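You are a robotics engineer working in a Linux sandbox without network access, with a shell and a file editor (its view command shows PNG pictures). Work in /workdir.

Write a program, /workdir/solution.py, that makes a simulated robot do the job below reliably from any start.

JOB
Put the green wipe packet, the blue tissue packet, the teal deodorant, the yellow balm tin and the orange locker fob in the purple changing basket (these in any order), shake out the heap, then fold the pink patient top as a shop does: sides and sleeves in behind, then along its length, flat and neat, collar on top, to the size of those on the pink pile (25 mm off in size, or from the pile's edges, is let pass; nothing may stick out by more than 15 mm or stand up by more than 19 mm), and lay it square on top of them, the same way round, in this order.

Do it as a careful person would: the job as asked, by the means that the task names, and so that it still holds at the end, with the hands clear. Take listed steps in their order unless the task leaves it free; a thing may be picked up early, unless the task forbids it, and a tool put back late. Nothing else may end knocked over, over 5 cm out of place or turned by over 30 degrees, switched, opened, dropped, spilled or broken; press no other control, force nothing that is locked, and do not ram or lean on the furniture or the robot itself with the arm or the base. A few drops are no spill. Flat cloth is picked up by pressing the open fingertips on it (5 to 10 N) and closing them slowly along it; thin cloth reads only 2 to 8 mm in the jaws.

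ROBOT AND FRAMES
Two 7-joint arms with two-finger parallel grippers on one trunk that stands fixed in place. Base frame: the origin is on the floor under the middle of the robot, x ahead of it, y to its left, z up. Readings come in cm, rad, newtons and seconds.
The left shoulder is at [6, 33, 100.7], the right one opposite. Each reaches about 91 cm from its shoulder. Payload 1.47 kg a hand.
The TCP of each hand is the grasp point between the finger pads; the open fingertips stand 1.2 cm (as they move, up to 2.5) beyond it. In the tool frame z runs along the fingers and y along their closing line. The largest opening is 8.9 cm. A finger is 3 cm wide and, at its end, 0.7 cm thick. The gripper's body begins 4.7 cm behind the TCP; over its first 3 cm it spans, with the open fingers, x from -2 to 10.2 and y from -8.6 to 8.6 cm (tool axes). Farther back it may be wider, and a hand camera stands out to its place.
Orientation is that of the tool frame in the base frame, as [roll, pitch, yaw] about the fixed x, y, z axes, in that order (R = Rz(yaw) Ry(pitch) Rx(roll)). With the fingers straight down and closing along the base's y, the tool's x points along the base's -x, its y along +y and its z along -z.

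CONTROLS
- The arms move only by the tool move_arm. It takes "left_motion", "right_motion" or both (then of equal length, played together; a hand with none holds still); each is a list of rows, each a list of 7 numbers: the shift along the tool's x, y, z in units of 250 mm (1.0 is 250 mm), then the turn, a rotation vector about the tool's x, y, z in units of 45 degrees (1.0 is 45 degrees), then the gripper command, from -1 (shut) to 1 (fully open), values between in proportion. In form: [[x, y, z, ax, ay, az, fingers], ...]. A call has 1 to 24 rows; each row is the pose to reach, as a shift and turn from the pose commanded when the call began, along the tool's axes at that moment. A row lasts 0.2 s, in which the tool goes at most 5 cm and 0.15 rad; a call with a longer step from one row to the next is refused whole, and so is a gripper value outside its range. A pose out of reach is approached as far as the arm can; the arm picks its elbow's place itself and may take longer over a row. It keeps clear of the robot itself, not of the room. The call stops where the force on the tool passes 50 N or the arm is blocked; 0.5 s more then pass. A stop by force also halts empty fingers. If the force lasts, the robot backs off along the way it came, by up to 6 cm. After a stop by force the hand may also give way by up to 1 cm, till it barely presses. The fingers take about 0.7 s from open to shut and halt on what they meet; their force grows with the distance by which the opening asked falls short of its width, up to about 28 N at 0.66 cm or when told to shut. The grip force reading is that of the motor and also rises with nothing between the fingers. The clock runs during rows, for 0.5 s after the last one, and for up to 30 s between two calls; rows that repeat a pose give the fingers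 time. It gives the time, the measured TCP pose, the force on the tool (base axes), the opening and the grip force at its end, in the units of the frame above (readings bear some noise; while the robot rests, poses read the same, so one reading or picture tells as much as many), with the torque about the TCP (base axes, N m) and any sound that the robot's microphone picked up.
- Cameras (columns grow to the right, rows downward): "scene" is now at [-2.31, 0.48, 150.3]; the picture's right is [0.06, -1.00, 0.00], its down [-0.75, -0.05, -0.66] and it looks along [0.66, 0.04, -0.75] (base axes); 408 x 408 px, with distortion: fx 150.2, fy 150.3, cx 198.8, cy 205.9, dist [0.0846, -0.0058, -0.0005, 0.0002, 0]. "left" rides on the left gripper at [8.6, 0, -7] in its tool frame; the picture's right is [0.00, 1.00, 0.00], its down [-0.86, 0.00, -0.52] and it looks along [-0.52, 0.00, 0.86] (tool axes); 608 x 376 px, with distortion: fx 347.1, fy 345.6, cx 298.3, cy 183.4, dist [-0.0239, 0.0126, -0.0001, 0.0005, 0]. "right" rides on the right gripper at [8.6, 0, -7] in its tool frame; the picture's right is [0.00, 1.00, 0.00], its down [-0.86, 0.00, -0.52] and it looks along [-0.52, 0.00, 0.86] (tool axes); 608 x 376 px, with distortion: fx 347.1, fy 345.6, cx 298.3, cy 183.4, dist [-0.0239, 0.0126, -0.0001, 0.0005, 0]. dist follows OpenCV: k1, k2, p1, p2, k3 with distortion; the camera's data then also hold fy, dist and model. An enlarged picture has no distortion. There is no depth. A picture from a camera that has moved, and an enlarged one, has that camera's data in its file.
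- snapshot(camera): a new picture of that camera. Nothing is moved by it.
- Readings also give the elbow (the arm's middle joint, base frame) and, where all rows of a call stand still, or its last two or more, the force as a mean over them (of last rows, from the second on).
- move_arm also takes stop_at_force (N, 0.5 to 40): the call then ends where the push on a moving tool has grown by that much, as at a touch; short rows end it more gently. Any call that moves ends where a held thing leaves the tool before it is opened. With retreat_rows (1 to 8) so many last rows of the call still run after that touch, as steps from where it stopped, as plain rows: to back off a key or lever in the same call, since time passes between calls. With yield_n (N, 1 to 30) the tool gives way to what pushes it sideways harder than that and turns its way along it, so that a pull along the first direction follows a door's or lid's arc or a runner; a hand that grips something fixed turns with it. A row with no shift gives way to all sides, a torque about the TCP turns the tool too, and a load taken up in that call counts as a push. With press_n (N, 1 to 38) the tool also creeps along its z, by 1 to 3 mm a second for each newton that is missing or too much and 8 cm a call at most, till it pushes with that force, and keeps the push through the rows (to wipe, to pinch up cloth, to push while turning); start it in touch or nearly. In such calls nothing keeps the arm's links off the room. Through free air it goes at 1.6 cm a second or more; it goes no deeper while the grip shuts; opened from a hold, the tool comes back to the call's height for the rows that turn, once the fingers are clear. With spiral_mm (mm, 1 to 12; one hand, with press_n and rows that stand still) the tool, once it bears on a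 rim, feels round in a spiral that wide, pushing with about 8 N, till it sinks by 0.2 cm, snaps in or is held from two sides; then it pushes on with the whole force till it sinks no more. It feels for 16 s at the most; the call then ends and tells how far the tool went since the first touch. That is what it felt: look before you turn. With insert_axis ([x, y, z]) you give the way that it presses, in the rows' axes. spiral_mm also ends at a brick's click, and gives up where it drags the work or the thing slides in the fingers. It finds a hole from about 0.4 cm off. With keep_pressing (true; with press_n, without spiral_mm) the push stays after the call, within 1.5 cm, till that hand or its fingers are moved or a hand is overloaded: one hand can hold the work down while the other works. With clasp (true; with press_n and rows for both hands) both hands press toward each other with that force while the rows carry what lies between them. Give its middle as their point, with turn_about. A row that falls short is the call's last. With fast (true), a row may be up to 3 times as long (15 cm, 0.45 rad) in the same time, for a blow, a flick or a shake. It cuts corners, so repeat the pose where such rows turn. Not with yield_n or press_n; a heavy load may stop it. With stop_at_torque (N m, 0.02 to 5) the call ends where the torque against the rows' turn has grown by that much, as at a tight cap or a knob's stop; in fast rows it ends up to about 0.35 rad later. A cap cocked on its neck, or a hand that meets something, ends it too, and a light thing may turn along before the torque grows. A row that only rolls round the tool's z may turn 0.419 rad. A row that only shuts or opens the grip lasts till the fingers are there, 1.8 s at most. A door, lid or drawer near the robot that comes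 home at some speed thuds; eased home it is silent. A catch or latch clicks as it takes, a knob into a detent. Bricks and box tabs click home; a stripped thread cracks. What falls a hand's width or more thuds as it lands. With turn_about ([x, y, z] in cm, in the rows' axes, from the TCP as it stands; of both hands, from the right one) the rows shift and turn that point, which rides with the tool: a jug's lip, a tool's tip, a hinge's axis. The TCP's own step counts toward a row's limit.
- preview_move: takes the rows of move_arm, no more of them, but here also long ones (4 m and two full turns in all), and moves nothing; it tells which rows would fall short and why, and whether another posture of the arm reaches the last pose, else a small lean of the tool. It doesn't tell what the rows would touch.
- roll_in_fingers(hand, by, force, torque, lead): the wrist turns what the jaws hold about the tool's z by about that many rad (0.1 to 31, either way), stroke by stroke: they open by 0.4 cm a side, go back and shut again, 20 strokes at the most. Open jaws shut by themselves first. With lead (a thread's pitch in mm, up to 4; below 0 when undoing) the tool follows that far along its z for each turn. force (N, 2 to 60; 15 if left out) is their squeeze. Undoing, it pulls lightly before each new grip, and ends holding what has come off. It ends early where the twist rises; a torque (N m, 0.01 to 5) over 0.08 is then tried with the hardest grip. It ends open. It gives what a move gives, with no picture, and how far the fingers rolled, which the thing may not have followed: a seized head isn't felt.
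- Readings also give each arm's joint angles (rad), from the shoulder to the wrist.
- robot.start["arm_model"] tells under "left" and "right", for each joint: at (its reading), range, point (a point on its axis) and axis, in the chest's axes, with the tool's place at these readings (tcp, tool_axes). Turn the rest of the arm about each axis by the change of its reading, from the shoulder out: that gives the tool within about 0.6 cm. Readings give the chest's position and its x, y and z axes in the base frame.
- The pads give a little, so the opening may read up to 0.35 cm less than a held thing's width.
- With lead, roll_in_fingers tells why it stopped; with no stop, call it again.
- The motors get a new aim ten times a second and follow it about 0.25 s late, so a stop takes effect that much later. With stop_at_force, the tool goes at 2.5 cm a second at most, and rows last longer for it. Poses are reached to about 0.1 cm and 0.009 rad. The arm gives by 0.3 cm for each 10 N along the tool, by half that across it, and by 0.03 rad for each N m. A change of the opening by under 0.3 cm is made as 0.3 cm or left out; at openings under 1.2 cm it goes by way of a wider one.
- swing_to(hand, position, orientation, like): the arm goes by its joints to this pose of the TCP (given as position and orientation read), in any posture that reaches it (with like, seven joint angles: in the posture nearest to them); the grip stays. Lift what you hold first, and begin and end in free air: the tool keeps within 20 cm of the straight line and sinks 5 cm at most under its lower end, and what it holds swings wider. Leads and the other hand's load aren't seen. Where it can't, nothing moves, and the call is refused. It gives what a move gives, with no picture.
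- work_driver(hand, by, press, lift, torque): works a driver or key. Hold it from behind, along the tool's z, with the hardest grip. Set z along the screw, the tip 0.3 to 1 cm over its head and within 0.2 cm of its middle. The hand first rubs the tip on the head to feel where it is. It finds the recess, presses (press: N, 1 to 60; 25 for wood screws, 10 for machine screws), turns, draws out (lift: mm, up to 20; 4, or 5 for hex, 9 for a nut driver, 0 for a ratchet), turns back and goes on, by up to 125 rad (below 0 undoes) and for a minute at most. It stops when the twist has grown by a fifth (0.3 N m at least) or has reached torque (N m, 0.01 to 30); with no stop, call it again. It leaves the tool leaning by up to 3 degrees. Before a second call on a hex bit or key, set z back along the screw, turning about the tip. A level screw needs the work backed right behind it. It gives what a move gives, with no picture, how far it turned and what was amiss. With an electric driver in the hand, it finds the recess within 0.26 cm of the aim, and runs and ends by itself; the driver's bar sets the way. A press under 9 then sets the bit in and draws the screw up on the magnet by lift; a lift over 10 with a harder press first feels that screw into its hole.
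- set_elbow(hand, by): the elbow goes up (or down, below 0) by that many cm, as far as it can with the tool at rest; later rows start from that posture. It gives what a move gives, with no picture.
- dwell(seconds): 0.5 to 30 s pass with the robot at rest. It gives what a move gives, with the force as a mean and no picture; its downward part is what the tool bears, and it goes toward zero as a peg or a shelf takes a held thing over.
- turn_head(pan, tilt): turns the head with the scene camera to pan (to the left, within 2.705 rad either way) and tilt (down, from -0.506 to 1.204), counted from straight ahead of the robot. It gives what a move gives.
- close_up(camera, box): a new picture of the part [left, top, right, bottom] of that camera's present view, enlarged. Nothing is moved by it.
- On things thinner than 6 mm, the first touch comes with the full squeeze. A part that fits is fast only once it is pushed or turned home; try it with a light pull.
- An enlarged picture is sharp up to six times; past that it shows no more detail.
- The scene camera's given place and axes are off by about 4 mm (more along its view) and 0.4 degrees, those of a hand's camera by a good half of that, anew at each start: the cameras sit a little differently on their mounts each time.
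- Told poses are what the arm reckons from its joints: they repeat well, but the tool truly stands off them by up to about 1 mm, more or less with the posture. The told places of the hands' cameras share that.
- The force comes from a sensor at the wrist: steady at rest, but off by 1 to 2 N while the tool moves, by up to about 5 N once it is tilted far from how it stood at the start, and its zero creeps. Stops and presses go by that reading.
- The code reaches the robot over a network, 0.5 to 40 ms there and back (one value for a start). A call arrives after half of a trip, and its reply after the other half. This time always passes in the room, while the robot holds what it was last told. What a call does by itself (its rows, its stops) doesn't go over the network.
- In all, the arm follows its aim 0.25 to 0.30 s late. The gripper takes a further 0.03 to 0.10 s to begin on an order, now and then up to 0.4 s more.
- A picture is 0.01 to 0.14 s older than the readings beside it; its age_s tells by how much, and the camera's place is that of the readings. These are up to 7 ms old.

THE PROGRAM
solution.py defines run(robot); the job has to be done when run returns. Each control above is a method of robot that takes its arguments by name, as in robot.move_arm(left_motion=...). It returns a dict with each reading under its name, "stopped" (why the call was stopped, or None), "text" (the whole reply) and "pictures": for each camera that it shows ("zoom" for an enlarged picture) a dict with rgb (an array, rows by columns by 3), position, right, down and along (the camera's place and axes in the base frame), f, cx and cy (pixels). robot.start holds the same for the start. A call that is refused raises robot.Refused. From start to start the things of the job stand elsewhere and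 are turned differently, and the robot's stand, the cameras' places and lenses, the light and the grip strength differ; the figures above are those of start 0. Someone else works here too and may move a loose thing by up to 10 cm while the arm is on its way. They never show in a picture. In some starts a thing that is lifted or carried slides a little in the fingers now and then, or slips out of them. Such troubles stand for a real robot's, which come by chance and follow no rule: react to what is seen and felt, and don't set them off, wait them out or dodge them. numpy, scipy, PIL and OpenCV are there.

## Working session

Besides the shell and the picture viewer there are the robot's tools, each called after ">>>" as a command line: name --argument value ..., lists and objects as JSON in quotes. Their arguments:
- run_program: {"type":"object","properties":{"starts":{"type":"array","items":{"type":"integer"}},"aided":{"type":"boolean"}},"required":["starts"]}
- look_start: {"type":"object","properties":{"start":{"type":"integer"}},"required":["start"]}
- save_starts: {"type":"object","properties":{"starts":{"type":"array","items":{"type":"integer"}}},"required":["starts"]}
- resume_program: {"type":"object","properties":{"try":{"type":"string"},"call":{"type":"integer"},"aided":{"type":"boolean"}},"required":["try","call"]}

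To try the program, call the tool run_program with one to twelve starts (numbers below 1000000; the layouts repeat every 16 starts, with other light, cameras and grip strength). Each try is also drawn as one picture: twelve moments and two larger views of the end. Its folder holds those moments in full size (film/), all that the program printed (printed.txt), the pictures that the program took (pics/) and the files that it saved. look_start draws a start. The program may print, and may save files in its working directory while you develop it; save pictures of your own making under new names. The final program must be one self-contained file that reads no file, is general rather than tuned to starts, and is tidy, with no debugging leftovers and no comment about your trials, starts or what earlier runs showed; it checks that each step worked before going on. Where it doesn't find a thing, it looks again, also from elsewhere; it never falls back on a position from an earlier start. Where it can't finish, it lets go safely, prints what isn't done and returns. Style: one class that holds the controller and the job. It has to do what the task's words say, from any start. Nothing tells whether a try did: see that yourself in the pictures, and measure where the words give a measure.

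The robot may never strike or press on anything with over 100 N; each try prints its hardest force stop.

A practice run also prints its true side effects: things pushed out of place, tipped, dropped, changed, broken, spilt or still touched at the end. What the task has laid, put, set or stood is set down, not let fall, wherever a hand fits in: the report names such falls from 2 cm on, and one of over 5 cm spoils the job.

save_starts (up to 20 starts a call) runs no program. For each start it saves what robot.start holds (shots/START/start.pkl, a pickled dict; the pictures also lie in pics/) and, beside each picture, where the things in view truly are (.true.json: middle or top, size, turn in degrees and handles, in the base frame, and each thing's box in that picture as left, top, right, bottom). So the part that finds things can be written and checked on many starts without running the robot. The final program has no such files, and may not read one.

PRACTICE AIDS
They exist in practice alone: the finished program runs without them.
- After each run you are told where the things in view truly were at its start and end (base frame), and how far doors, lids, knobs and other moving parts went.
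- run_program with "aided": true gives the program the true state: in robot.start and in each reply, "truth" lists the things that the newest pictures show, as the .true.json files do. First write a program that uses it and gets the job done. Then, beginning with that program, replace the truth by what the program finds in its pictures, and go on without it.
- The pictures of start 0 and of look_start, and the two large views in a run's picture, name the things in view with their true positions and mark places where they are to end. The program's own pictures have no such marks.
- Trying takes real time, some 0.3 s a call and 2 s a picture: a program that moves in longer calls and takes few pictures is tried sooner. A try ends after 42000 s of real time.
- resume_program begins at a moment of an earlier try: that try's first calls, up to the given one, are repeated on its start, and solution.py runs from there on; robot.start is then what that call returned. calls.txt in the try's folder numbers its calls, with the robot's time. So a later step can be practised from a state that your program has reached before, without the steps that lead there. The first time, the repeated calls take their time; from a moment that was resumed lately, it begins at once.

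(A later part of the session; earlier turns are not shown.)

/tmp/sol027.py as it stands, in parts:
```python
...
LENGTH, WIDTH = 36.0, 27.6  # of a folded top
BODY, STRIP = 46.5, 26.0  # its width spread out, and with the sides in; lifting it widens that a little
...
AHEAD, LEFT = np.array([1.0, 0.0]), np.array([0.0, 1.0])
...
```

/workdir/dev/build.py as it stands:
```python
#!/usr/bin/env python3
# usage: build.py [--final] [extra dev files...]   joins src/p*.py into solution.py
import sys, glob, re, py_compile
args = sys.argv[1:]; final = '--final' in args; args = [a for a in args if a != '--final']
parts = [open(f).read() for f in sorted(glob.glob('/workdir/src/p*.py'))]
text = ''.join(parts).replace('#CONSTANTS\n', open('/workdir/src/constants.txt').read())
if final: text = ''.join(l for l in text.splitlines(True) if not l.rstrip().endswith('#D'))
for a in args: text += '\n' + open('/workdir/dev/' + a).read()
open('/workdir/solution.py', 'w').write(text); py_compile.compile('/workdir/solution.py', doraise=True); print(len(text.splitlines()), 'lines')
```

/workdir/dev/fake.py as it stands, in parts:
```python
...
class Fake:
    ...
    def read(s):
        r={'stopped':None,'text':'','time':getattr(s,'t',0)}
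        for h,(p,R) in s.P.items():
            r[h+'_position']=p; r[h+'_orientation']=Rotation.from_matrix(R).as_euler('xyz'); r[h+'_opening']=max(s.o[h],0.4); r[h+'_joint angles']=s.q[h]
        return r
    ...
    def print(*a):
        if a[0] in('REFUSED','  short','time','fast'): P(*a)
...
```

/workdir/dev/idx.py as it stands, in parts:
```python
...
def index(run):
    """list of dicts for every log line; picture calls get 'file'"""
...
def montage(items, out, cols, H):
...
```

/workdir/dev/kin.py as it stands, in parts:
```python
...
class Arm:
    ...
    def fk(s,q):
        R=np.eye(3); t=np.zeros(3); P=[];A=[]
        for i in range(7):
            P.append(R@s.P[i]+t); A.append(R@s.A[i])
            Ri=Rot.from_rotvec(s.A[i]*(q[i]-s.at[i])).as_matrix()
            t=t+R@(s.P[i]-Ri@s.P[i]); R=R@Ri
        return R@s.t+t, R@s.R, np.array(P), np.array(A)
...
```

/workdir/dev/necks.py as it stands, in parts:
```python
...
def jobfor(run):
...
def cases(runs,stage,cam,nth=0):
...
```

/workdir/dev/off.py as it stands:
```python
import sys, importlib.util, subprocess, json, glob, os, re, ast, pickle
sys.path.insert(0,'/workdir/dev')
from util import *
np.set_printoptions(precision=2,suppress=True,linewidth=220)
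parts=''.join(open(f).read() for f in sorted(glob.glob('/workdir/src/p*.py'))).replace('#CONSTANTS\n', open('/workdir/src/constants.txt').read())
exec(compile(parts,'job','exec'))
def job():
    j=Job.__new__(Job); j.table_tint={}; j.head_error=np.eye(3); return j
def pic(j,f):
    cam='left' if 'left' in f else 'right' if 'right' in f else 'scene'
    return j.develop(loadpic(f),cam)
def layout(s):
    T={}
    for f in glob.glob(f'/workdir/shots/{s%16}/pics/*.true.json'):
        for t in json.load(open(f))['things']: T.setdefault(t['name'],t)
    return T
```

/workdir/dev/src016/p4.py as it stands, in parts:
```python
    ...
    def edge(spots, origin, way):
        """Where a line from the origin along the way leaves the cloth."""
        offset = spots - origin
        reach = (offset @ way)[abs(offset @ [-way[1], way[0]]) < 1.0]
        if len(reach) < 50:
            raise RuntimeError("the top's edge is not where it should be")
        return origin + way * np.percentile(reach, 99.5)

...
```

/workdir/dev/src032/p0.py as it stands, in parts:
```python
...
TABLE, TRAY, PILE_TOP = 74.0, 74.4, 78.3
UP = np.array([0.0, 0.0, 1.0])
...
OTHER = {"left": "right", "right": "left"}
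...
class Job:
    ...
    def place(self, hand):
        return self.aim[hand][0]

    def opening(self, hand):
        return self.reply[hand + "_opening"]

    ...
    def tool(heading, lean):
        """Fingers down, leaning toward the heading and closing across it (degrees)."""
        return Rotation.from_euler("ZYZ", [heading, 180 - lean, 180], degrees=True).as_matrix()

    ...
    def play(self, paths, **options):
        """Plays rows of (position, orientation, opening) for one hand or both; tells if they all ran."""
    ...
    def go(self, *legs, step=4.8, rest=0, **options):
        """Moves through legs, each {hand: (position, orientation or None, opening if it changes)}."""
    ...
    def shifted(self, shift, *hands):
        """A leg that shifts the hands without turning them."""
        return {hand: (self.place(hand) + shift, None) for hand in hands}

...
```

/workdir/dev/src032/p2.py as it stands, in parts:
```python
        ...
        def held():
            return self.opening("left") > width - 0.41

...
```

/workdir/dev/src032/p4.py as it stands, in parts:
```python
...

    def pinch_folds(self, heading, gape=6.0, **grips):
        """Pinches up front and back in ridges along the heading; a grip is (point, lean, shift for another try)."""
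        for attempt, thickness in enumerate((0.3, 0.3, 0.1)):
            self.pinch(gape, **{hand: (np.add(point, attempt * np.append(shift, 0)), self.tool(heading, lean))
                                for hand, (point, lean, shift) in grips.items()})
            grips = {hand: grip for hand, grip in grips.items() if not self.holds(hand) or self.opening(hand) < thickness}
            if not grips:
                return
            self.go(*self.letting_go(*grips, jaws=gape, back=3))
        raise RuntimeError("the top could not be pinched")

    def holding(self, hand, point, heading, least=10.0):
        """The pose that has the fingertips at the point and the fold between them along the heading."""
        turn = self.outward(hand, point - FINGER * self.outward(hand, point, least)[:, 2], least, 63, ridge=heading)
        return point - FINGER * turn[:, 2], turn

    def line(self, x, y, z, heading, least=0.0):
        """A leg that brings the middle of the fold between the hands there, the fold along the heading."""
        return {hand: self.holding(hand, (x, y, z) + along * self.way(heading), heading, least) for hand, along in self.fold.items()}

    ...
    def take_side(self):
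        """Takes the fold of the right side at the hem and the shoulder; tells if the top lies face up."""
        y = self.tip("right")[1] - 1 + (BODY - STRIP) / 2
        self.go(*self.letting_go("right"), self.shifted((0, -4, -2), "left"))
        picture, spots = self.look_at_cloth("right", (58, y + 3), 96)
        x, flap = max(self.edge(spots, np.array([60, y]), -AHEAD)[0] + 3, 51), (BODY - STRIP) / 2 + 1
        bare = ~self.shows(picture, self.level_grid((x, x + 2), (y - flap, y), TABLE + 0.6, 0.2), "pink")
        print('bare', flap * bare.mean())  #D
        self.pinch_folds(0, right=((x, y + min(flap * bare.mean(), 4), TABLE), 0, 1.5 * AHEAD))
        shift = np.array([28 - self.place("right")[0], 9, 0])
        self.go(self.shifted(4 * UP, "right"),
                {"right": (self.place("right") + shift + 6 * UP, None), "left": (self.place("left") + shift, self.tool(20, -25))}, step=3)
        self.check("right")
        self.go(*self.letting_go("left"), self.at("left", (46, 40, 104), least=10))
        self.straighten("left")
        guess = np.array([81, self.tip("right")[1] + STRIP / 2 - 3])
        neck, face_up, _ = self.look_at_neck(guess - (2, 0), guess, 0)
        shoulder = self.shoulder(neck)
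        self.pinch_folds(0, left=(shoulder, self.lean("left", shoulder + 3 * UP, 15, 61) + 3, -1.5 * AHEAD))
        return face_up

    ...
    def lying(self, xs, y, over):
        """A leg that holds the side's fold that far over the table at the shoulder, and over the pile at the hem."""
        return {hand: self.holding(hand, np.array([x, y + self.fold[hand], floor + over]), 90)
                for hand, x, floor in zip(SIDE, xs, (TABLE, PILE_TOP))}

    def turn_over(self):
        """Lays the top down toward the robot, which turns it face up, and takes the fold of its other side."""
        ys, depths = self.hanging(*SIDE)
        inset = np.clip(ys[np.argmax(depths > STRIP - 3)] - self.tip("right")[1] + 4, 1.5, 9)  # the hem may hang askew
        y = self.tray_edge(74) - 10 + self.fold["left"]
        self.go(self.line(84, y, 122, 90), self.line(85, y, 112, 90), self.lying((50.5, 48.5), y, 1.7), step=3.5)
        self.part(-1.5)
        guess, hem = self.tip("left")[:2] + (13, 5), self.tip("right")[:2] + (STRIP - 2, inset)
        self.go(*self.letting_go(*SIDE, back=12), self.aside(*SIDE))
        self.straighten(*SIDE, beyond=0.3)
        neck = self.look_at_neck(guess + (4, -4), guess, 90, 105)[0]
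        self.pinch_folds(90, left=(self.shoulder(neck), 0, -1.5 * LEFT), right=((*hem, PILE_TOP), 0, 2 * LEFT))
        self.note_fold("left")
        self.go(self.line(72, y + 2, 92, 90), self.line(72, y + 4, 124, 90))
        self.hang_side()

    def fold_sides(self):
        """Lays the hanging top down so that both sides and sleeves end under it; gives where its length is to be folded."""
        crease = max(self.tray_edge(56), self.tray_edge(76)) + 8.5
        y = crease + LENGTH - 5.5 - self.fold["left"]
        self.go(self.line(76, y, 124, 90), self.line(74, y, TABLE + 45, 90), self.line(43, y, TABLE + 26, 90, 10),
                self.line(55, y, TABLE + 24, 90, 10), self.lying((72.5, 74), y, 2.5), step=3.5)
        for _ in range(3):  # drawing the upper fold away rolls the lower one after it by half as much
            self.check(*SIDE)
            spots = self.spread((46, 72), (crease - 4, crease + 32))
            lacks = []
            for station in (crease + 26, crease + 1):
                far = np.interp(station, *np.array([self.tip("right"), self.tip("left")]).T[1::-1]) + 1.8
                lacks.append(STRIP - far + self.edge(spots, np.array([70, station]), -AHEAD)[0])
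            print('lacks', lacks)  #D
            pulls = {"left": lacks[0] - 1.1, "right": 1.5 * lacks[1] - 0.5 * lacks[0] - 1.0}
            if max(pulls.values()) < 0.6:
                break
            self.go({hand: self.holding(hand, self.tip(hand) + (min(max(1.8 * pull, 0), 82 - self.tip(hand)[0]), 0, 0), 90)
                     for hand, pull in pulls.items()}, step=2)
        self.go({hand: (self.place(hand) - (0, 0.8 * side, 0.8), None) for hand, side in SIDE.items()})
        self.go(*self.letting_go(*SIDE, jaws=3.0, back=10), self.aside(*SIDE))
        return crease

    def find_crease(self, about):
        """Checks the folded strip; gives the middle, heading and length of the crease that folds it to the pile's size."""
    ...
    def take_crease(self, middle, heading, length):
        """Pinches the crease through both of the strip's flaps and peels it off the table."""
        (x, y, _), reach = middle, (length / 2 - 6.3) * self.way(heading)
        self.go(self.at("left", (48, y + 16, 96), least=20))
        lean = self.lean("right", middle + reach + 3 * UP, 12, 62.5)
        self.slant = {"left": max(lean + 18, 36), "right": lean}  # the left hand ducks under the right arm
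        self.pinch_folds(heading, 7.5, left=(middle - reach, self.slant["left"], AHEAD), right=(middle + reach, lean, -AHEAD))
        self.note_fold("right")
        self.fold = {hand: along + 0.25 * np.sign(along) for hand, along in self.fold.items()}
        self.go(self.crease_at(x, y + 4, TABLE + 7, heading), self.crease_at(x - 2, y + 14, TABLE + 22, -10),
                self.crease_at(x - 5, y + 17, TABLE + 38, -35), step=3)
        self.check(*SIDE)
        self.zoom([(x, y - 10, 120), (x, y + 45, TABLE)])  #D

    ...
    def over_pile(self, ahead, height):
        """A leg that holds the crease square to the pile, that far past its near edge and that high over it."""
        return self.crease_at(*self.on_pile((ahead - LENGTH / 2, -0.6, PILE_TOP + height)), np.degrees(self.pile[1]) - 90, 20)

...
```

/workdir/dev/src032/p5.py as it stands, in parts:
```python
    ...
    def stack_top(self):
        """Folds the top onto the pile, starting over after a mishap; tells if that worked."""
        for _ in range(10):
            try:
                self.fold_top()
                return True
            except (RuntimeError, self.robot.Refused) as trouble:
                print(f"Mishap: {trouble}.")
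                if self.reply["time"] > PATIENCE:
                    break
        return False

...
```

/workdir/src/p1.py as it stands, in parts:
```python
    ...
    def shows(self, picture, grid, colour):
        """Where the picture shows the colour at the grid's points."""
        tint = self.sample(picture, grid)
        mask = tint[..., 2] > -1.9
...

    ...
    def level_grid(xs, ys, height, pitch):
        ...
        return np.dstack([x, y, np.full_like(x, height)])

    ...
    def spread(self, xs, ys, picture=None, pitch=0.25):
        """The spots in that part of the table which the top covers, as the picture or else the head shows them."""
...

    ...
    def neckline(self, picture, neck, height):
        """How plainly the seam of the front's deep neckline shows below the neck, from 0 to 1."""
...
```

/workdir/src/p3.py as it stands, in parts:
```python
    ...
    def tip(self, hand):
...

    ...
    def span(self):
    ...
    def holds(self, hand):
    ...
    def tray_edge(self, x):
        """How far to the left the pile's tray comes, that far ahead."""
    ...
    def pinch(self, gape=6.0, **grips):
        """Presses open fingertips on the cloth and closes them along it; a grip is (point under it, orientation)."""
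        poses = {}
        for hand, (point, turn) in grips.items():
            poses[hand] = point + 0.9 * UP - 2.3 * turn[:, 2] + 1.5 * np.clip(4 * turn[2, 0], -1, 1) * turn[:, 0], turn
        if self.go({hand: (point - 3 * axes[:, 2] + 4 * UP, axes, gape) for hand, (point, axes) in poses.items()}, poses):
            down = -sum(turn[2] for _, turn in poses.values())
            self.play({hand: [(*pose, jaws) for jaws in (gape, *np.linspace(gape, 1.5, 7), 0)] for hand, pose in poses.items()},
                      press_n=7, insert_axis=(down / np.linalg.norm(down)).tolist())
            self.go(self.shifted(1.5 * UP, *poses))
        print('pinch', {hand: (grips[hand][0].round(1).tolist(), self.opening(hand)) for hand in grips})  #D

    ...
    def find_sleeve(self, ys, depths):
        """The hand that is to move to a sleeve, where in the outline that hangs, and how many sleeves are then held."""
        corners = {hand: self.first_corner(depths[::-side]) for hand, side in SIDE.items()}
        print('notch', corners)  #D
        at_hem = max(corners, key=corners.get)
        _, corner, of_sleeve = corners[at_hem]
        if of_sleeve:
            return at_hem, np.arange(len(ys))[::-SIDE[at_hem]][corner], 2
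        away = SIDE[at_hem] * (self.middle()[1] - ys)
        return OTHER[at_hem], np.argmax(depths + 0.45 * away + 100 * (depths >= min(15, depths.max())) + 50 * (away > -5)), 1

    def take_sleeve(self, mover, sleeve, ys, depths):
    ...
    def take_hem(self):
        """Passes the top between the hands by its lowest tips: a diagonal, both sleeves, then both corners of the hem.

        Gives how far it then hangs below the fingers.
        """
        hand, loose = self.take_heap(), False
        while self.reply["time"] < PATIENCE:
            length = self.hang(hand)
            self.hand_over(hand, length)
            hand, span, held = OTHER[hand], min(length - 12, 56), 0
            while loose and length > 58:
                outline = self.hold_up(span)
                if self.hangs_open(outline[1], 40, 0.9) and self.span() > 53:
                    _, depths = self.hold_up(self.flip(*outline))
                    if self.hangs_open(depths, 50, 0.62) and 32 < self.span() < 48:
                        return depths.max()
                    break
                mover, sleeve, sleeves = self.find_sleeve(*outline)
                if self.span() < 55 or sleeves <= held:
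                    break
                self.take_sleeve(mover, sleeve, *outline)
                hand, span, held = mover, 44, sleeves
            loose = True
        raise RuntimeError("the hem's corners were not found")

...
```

```bash
cd /workdir; python3 - <<'EOF'
def sub(f,a,b):
    s=open(f).read(); assert s.count(a)==1,(f,a,s.count(a)); open(f,'w').write(s.replace(a,b))
p3,p4,p5='src/p3.py','src/p4.py','src/p5.py'
# sleeve moves
sub(p3,'''where in the outline that hangs, and how many sleeves are then held."""''','''where in the outline that hangs, and if it is the second to be held."""''')
sub(p3,"[corner], 2\n","[corner], True\n")
sub(p3,"(away > -5)), 1\n","(away > -5)), False\n")
sub(p3,'''            hand, span, held = OTHER[hand], min(length - 12, 56), 0
            while loose and length > 58:
''','''            hand, span, both = OTHER[hand], min(length - 12, 56), False
            for moves in range(4 if loose and length > 58 else 0):
''')
sub(p3,'''                mover, sleeve, sleeves = self.find_sleeve(*outline)
                if self.span() < 55 or sleeves <= held:
''','''                mover, sleeve, second = self.find_sleeve(*outline)
                if self.span() < 55 or both or moves >= 2 + second:
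''')
sub(p3,"hand, span, held = mover, 44, sleeves","hand, span, both = mover, 44, second")
# pinch: go on closing after a stop
sub(p3,'''            self.play({hand: [(*pose, jaws) for jaws in (gape, *np.linspace(gape, 1.5, 7), 0)] for hand, pose in poses.items()},
                      press_n=7, insert_axis=(down / np.linalg.norm(down)).tolist())
''','''            openings = np.array([gape, *np.linspace(gape, 1.5, 7), 0])
            for _ in range(3):  # after a stop the fingers go on from where they are
                self.play({hand: [(*self.aim[hand], jaws) for jaws in openings] for hand in poses},
                          press_n=7, insert_axis=(down / np.linalg.norm(down)).tolist())
                if not self.reply["stopped"]:
                    break
                openings = np.minimum(openings, max(map(self.opening, poses)))
''')
# crease: both hands try again together
sub(p4,'''    def pinch_folds(self, heading, gape=6.0, **grips):
        """Pinches up front and back in ridges along the heading; a grip is (point, lean, shift for another try)."""
''','''    def pinch_folds(self, heading, gape=6.0, together=False, **grips):
        """Pinches up front and back in ridges along the heading; a grip is (point, lean, shift for another try).

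        Hands that are in each other's way must try again together.
        """
''')
sub(p4,'''            grips = {hand: grip for hand, grip in grips.items() if not self.holds(hand) or self.opening(hand) < thickness}
            if not grips:
                return
''','''            missed = {hand: grip for hand, grip in grips.items() if not self.holds(hand) or self.opening(hand) < thickness}
            if not missed:
                return
            grips = grips if together else missed
''')
sub(p4,'''        self.pinch_folds(heading, 7.5, left=(middle - reach, self.slant["left"], AHEAD), right=(middle + reach, lean, -AHEAD))
''','''        self.pinch_folds(heading, 7.5, together=True,
                         left=(middle - reach, self.slant["left"], -0.6 * AHEAD), right=(middle + reach, lean, 0.3 * AHEAD))
''')
# hem pinch
sub(p4,'''        x, flap = max(self.edge(spots, np.array([60, y]), -AHEAD)[0] + 3, 51), (BODY - STRIP) / 2 + 1
        bare = ~self.shows(picture, self.level_grid((x, x + 2), (y - flap, y), TABLE + 0.6, 0.2), "pink")
        print('bare', flap * bare.mean())  #D
        self.pinch_folds(0, right=((x, y + min(flap * bare.mean(), 4), TABLE), 0, 1.5 * AHEAD))
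''','''        x = max(self.edge(spots, np.array([60, y]), -AHEAD)[0] + 3, 51)
        flap = 14 * self.shows(picture, self.level_grid((x - 0.5, x + 1.5), (y - 14, y), TABLE + 0.6, 0.2), "pink").mean()
        print('bare', 11.5 - flap)  #D
        self.pinch_folds(0, right=((x, y + np.clip((BODY - STRIP) / 2 + 0.75 - flap, -2, 4), TABLE), 0, 1.5 * AHEAD))
''')
sub(p4,"(STRIP - 2, inset)","(STRIP - 4.2, inset)")
sub(p4,'''        self.go(self.line(76, y, 124, 90), self.line(74, y, TABLE + 45, 90), self.line(43, y, TABLE + 26, 90, 10),
                self.line(55, y, TABLE + 24, 90, 10), self.lying((72.5, 74), y, 2.5), step=3.5)
''','''        nearest = {"left": 43, "right": max(43, self.pile[0][0] - 29)}  # the hem's corner must not be drawn off the pile
        self.go(self.line(76, y, 124, 90), self.line(74, y, TABLE + 45, 90),
                {hand: self.line(x, y, TABLE + 26, 90, 10)[hand] for hand, x in nearest.items()},
                self.line(55, y, TABLE + 24, 90, 10), self.lying((72.5, 74), y, 2.5), step=3.5)
''')
sub(p4,"ahead - LENGTH / 2, -0.6,","ahead - LENGTH / 2, -0.25,")
sub(p5,'''print(f"Mishap: {trouble}.")''','''print(f"Mishap after {self.reply['time']:.0f} s: {trouble}.")''')
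EOF
grep -n "ahead - LENGTH" dev/src029/p4.py; python3 dev/build.py --final; cd dev; timeout 550 python3 fake.py 0 1 2 3 2>&1 | tail -30
```

```text
164:        return self.crease_at(*self.on_pile((ahead - LENGTH / 2, -0.6, PILE_TOP + height)), np.degrees(self.pile[1]) - 90, 20)
1076 lines
0 (74.3, -31.5, -2) True
fast ['lay_out', 'lay_out'] 13
fast ['lay_on_pile', 'fold_top'] 7
fast ['lay_on_pile', 'fold_top'] 7
fast ['lay_on_pile', 'fold_top'] 7
time 244
1 (72.3, -19, 9) False
fast ['lay_out', 'lay_out'] 13
fast ['lay_on_pile', 'fold_top'] 7
fast ['lay_on_pile', 'fold_top'] 7
fast ['lay_on_pile', 'fold_top'] 7
time 327
2 (70, -24.8, 2) True
fast ['lay_out', 'lay_out'] 13
fast ['lay_on_pile', 'fold_top'] 7
fast ['lay_on_pile', 'fold_top'] 7
fast ['lay_on_pile', 'fold_top'] 7
time 300
3 (71.3, -23.3, -3) False
fast ['lay_out', 'lay_out'] 13
fast ['lay_on_pile', 'fold_top'] 7
fast ['lay_on_pile', 'fold_top'] 7
fast ['lay_on_pile', 'fold_top'] 7
time 326
```

```bash
cd /workdir/dev; cat > clear.py <<'EOF'
from kin import *
import re,glob
A={h:Arm(h) for h in('left','right')}
def chain(h,q):
    t,R,P,_=A[h].fk(q); pts=[P[1],P[3],P[5],t-R[:,2]*24.7,t-R[:,2]*8]
    return np.vstack([np.linspace(a,b,15) for a,b in zip(pts,pts[1:])])
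for run in sorted(glob.glob('/workdir/runs/029*')+glob.glob('/workdir/runs/032*')):
    Q={}; st=''; best={}
    for l in open(run+'/log.txt'):
        if l.startswith('== '): st=l.split()[1]
        for h in A:
            m=re.search(r'\| %s \[[^]]*\] F \[[^]]*\] o [\d.]+ j \[([^]]*)\]'%h[0],l)
            if m: Q[h]=np.array(m[1].split(),float)
        if l.startswith('#') and ' j [' in l and len(Q)==2 and st:
            a,b=chain('left',Q['left']),chain('right',Q['right']); d=np.linalg.norm(a[:,None]-b,axis=2); i,k=np.unravel_index(d.argmin(),d.shape)
            best[st]=min(best.get(st,(99,)),(round(d.min(),1),round(i/15,1),round(k/15,1),l.split()[0]))
    print(run[-3:],{k:' '.join(map(str,v)) for k,v in best.items() if v[0]<19})
EOF
python3 clear.py
```

```text
512 {'take_side': '12.6 0.9 3.4 #171', 'take_crease': '15.1 2.9 1.6 #191', 'lay_on_pile': '16.7 3.9 3.9 #196'}
513 {'take_side': '12.0 1.1 2.9 #275', 'take_crease': '16.6 2.9 1.5 #295', 'lay_on_pile': '13.8 3.9 3.5 #301'}
515 {'take_side': '11.5 0.9 3.3 #195', 'take_crease': '13.5 2.9 1.7 #213', 'lay_on_pile': '13.9 3.9 3.7 #221'}
516 {'take_side': '11.8 0.9 3.1 #315', 'take_crease': '12.1 3.1 1.6 #337', 'lay_on_pile': '14.5 3.9 3.9 #347'}
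517 {'take_side': '12.5 1.1 3.3 #342'}
519 {'take_side': '14.8 0.9 3.1 #356', 'take_crease': '10.4 2.9 1.5 #392', 'lay_on_pile': '17.3 3.9 3.7 #395'}
520 {'take_side': '16.7 0.9 2.9 #230', 'take_crease': '12.6 2.9 1.7 #254', 'lay_on_pile': '13.2 3.9 3.6 #260'}
522 {'take_side': '14.0 0.9 2.9 #181', 'take_crease': '11.9 2.9 1.6 #204', 'lay_on_pile': '15.7 3.9 3.9 #208'}
523 {'take_side': '12.0 0.9 3.3 #172', 'take_crease': '14.4 2.9 1.7 #193', 'lay_on_pile': '15.0 3.9 3.9 #201'}
524 {'take_side': '18.7 0.9 3.1 #171', 'take_crease': '12.4 3.3 1.6 #194', 'lay_on_pile': '17.6 3.9 3.7 #197'}
525 {'take_side': '18.5 1.2 3.1 #184', 'take_crease': '15.3 2.9 1.6 #205', 'lay_on_pile': '18.8 3.9 3.8 #211'}
526 {'take_side': '10.3 0.8 3.1 #185', 'take_crease': '16.0 2.9 1.5 #221', 'lay_on_pile': '14.6 3.9 3.6 #231'}
705 {'take_side': '10.6 0.7 3.3 #316', 'take_crease': '9.4 3.2 1.7 #348', 'lay_on_pile': '9.9 3.9 3.9 #353'}
706 {'take_side': '11.3 0.8 3.4 #174', 'take_crease': '12.3 3.1 1.7 #193', 'lay_on_pile': '15.1 3.9 3.9 #197'}
708 {}
709 {'take_side': '11.1 0.9 3.2 #173', 'take_crease': '13.6 2.9 1.6 #190', 'lay_on_pile': '16.3 3.9 3.9 #200'}
710 {}
711 {'take_side': '13.5 1.1 3.3 #227', 'take_crease': '9.3 3.1 1.7 #265', 'lay_on_pile': '12.9 3.9 3.7 #271'}
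713 {'hand_over': '16.6 3.8 2.9 #107', 'take_side': '11.7 1.1 3.3 #171', 'take_crease': '13.7 2.9 1.6 #188', 'lay_on_pile': '17.9 3.9 3.9 #194'}
715 {'take_side': '11.3 0.8 2.9 #288', 'take_crease': '15.5 2.9 1.6 #305', 'lay_on_pile': '17.9 3.9 3.9 #310'}
716 {'take_side': '17.5 1.1 3.3 #168', 'take_crease': '12.3 3.1 1.7 #187', 'lay_on_pile': '16.1 3.9 3.9 #193'}
717 {'take_side': '12.6 1.1 3.3 #353', 'take_crease': '10.5 2.9 1.6 #185', 'lay_on_pile': '13.1 3.9 3.9 #192'}
718 {'take_side': '11.0 0.8 2.9 #377', 'take_crease': '13.5 3.3 1.6 #415'}
719 {'take_side': '11.7 0.9 2.9 #228', 'take_crease': '11.9 2.9 1.6 #247', 'lay_on_pile': '13.4 3.9 3.5 #257'}
```

```bash
cd /workdir; python3 - <<'EOF'
def sub(f,a,b):
    s=open(f).read(); assert s.count(a)==1,(f,a,s.count(a)); open(f,'w').write(s.replace(a,b))
sub('src/p4.py','''        self.go(self.shifted(4 * UP, "right"),
                {"right": (self.place("right") + shift + 6 * UP, None), "left": (self.place("left") + shift, self.tool(20, -25))}, step=3)
''','''        hem = self.tip("right") + shift + 6 * UP
        self.go(self.shifted(4 * UP, "right"),
                {"right": self.holding("right", hem, 0, np.clip(hem[1], 0, 13)),  # its wrist leans out of the left arm's way
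                 "left": (self.place("left") + shift, self.tool(20, -25))}, step=3)
''')
EOF
cd dev; timeout 300 python3 fake.py 0 14 10 2>&1 | grep -v fast; cat > t1.py <<'EOF'
import sys; __name__='x'
exec(open('/workdir/dev/necks.py').read())
j,idx=jobfor('/workdir/runs/032_start713'); f=[d['file'] for d in idx if d.get('n')==342][0]
j.look_down=lambda *a:pic(j,f); j.straighten=lambda *a,**k:None
print(j.find_crease(max(j.tray_edge(56), j.tray_edge(76)) + 8.5))
it=[]
for s,ns in((708,(355,361,362,369)),(705,(231,237,238)),(715,(210,215,216,217,221,222,228)),(711,(103,106,107)),(710,(187,361,362,363,364,365,366,367))):
    idx=index('/workdir/runs/032_start%d'%s); it+=[(d['file'],'%d #%d'%(s,d['n'])) for d in idx if 'file' in d and min(ns)<=d['n']<=max(ns)]
montage(it,'/tmp/m.png',6,300)
EOF
python3 t1.py; cd ..; for a in "705 241" "710 190" "710 371" "711 111" "713 233"; do set -- $a; sh dev/sed.sh runs/032_start$1/log.txt | grep -B5 "^#$2 " | grep -v "^outline\|^hold" | cut -c1-170; echo; done
```

```text
0 (74.3, -31.5, -2) True
time 244
10 (74.2, -21.6, 1) True
time 300
14 (74.6, -18.5, 9) True
time 300
neck (array([62.25, 23.83]), np.float64(1.9198621771937625), np.float64(0.609244953376091)) front 0.58400613
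pinch {'left': ([71.9, 44.0, 74.0], 0.35), 'right': ([73.5, 2.6, 74.0], 0.61)}
== hold_up after call 238 t 459.3
#239 8487s move_arm t 463.7 late 0.9 | l [ 62.   39.5 141.4] F [ 1.1 -0.9 -0.2] o 0.35 | r [ 62.3   2.9 141. ] F [-2.3 -2.2 -1.8] o 0.51 
#240 8512s move_arm t 465.2 late 0.8 | l [ 62.   40.9 141.4] F [ 0.5 -1.5  0.1] o 0.35 | r [ 62.2   1.5 141.1] F [-2.8 -1.3 -1.9] o 0.58 
stretch 39.2 0.8
#241 8530s move_arm t 466.3 late 0.4 | l [ 62.   42.3 141.3] F [ 0.3 -0.7 -0.4] o 0.35 | r [ 62.2   0.  141.1] F [-2.7 -2.  -1.3] o 0.0 stopped in row 1 (right hand): the

notch 47.691197376074484 22.0 [(18.5), (29.99973698773467)]
== hang after call 187 t 334.8
#188 6329s move_arm t 337.0 late 0.1 | l [ 69.9   8.7 117.3] F [-2.3  0.2 -0.2] o 0.59 | r [ 74.1 -21.3 107.7] F [-0.3  0.8  1.4] o 0.89 
#189 6382s move_arm t 339.1 late 1.4 | r [ 74.1 -21.4 107.6] F [0.  0.2 0.3] o 8.88 
#190 6437s move_arm t 341.5 late -0.1 | l [ 64.    1.8 144.4] F [-4.1  1.  -1.1] o 0.0 | r [ 45.9 -48.4 107.9] F [-0.4  0.3 -0.1] o 8.88 stopped in row 9 (left hand): the

#368 12946s move_arm t 714.2 late 0.1 | l [ 62.2  42.3 141.5] F [-2.6 -0.6 -2.1] o 0.59 | r [ 62.2 -20.7 141.5] F [ 0.1  1.6 -0.7] o 0.63 
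stretch 62.8 1.0
#369 12961s move_arm t 715.1 late 0.2 | l [ 62.2  43.7 141.5] F [-2.9 -1.2 -1.6] o 0.59 | r [ 62.2 -22.1 141.6] F [ 0.   1.7 -0.7] o 0.69 
stretch 65.6 1.4
#370 12974s move_arm t 715.8 late -0.0 | l [ 62.2  43.5 141.5] F [-2.5 -0.7 -1.5] o 0.59 | r [ 62.2 -21.9 141.6] F [ 0.2  1.6 -0.3] o 0.69 
#371 13029s move_arm t 717.7 late -1.2 | l [ 62.4  43.5 135.8] F [-1.2 -0.6 -3. ] o 0.0 | r [ 62.4 -22.1 135.8] F [-1.  -1.3 -1.3] o 0.0 stopped in row 6 (left hand): the

#108 858s move_arm t 163.5 late -0.0 | r [71.6 -1.9 77.5] F [ 0.2  0.4 -0.1] o 0.56 
pinch {'right': ([71.0, -2.0, 74.0], 0.56)}
== hang after call 108 t 163.5
#109 917s move_arm t 166.8 late 1.0 | l [ 74.1  34.  107.6] F [-0.3 -0.1 -0.5] o 0.2 | r [ 70.2   4.  117.1] F [ 0.2  0.3 -1. ] o 0.52 
#110 941s move_arm t 168.2 late 0.7 | l [ 74.1  34.  107.6] F [-0.2  0.2 -0.1] o 8.88 
#111 977s move_arm t 170.1 late -0.4 | l [ 50.8  51.4 107.8] F [-0.1  0.1 -0.2] o 8.88 | r [ 65.2   9.8 139.6] F [ 0.5 -0.2 -1.1] o 0.0 stopped in row 7 (right hand): the

pinch {'right': ([60.8, -22.0, 78.3], 0.68)}
#230 7080s move_arm t 413.1 late 0.0 | r [ 61.5 -21.9 112.7] F [-0.3  0.  -1.8] o 0.65 
== hang after call 230 t 413.1
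#231 7132s move_arm t 416.3 late 1.1 | r [ 70.   11.9 109.4] F [-0.9  0.2 -0.6] o 0.65 
#232 7175s move_arm t 418.8 late 0.2 | l [ 42.1  58.  108.1] F [-0.4 -0.3  0.2] o 8.87 | r [ 62.9  11.8 148.5] F [-1.2 -0.3 -0.7] o 0.59 
#233 7201s move_arm t 420.1 late -1.8 | r [ 63.3  11.8 144.7] F [ 0.1 -0.2  0.1] o 0.0 stopped in row 4 (right hand): the held thing left the tool; the commanded pose is 
Traceback (most recent call last):
  File "/workdir/dev/t1.py", line 5, in <module>
    print(j.find_crease(max(j.tray_edge(56), j.tray_edge(76)) + 8.5))
          ~~~~~~~~~~~~~^^^^^^^^^^^^^^^^^^^^^^^^^^^^^^^^^^^^^^^^^^^^^
  File "job", line 940, in find_crease
  File "job", line 818, in look_at_neck
RuntimeError: the collar is not where it should be
```

View /tmp/m.png

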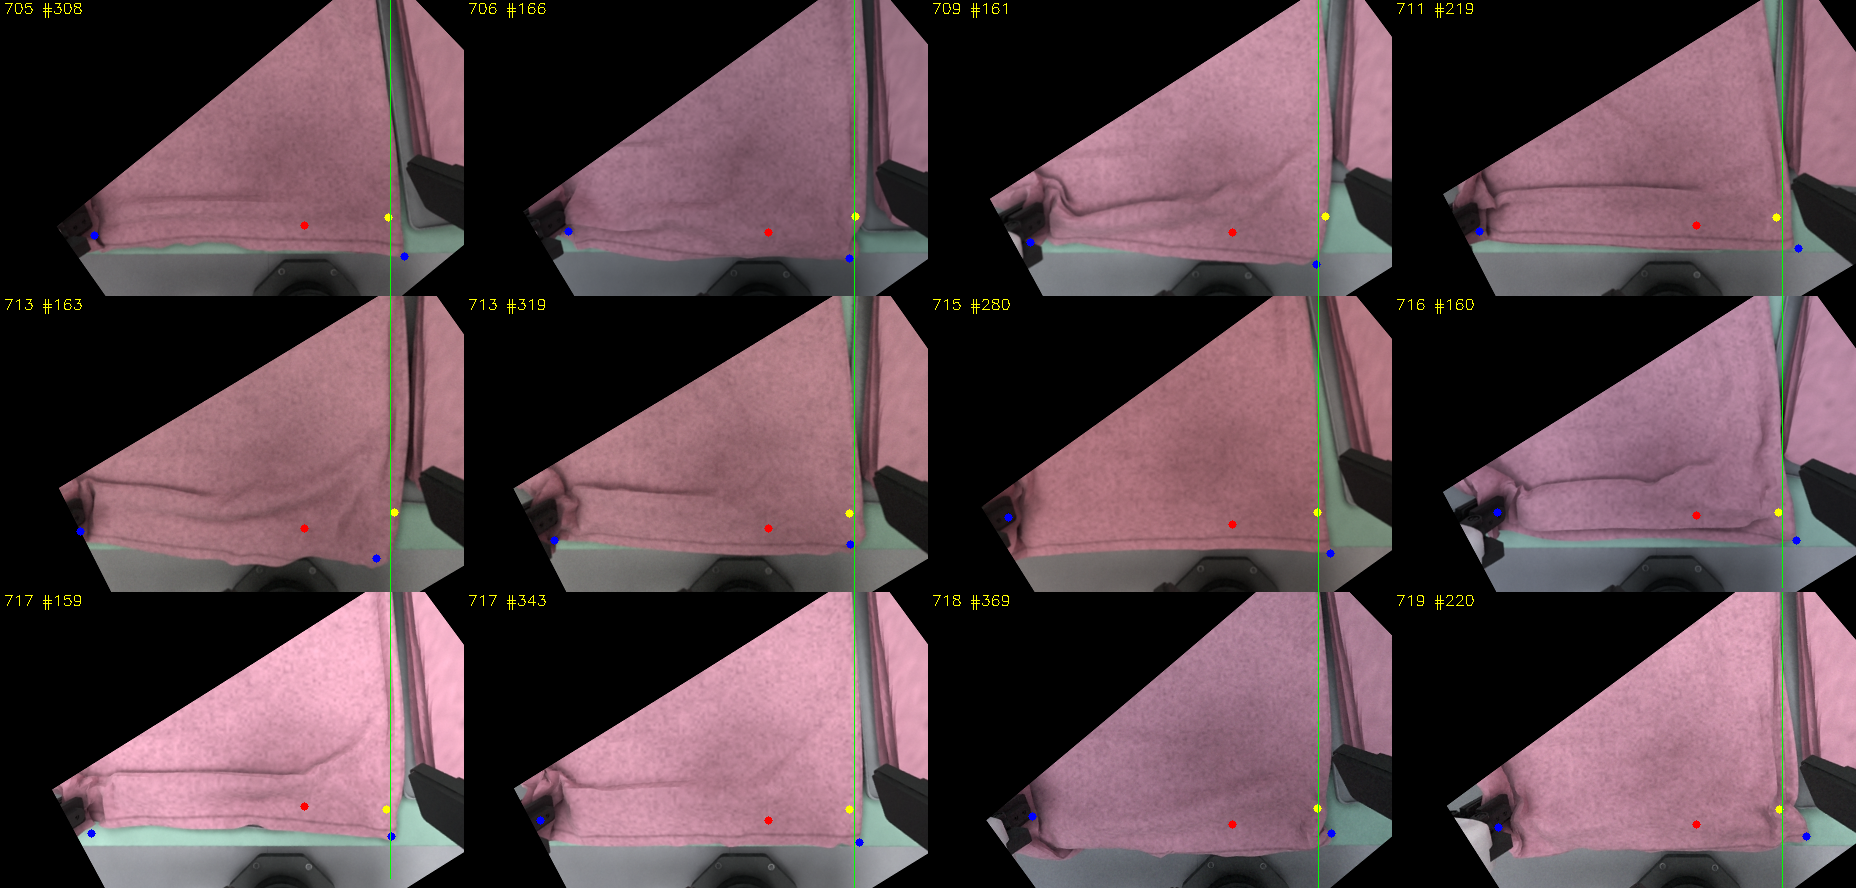

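```bash
cd /workdir/dev; cat > t2.py <<'EOF'
import sys; __name__='x'
exec(open('/workdir/dev/necks.py').read())
runs=sorted(glob.glob('/workdir/runs/032*'))
for run,j,d,T in cases(runs,'find_crease','left'):
    p=pic(j,d['file']); about=max(j.tray_edge(56), j.tray_edge(76)) + 8.5
    spots=j.spread((46,90),(about-13,about+47),p,0.2); end=np.percentile(spots[:,1],99.8); x=np.median(spots[abs(spots[:,1]-end+8)<2,0])
    print(run[-3:],np.array(T['neck'][:2])-(x,end),np.array([j.neckline(p,(np.array([x+dx,end-1.8]),np.pi/2),TABLE+0.5) for dx in(-4,-2,0,2,4)]))
for run,j,d,T in cases(runs,'take_side','left'):
    p=pic(j,d['file']); n=np.array(T['neck'][:2]); h=T['own_corners']
    print(run[-3:],'front' if h[0][1]>h[1][1] else 'back',np.array([j.neckline(p,(n+(0,dx),0),TABLE+0.5) for dx in(-4,-2,0,2,4)]))
EOF
python3 t2.py; sed -i 's/^print(j.find_crease.*//' t1.py; python3 t1.py
```

```text
705 [-0.3  -1.18] [0.36 0.72 0.9  0.87 0.55]
706 [ 0.3  -0.95] [0.38 0.73 0.91 0.9  0.64]
709 [ 0.5 -1.4] [0.37 0.68 0.9  0.89 0.61]
711 [-0.4  -0.86] [0.46 0.78 0.89 0.79 0.5 ]
713 [ 1.2  -1.89] [0.48 0.67 0.84 0.74 0.49]
713 [-0.5  -2.99] [0.33 0.65 0.8  0.77 0.49]
715 [ 1.1  -1.54] [0.32 0.59 0.9  0.9  0.66]
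716 [ 0.5  -0.83] [0.45 0.82 0.92 0.88 0.58]
717 [ 0.4  -1.33] [0.32 0.56 0.86 0.89 0.66]
717 [ 1.   -1.03] [0.35 0.41 0.77 0.89 0.7 ]
718 [ 0.5 -1.4] [0.37 0.53 0.86 0.92 0.69]
719 [ 1.3  -1.21] [0.35 0.74 0.9  0.89 0.64]
705 back [0.32 0.31 0.42 0.32 0.27]
706 front [0.68 0.88 0.9  0.88 0.53]
709 front [0.51 0.86 0.9  0.89 0.67]
711 back [0.26 0.25 0.23 0.21 0.2 ]
713 front [0.52 0.86 0.89 0.88 0.63]
713 front [0.67 0.88 0.89 0.87 0.55]
715 front [0.54 0.89 0.91 0.91 0.63]
716 front [0.52 0.89 0.91 0.91 0.82]
717 front [0.67 0.9  0.92 0.9  0.64]
717 front [0.62 0.91 0.92 0.79 0.41]
718 back [0.23 0.26 0.21 0.22 0.2 ]
719 front [0.43 0.85 0.9  0.89 0.75]
```

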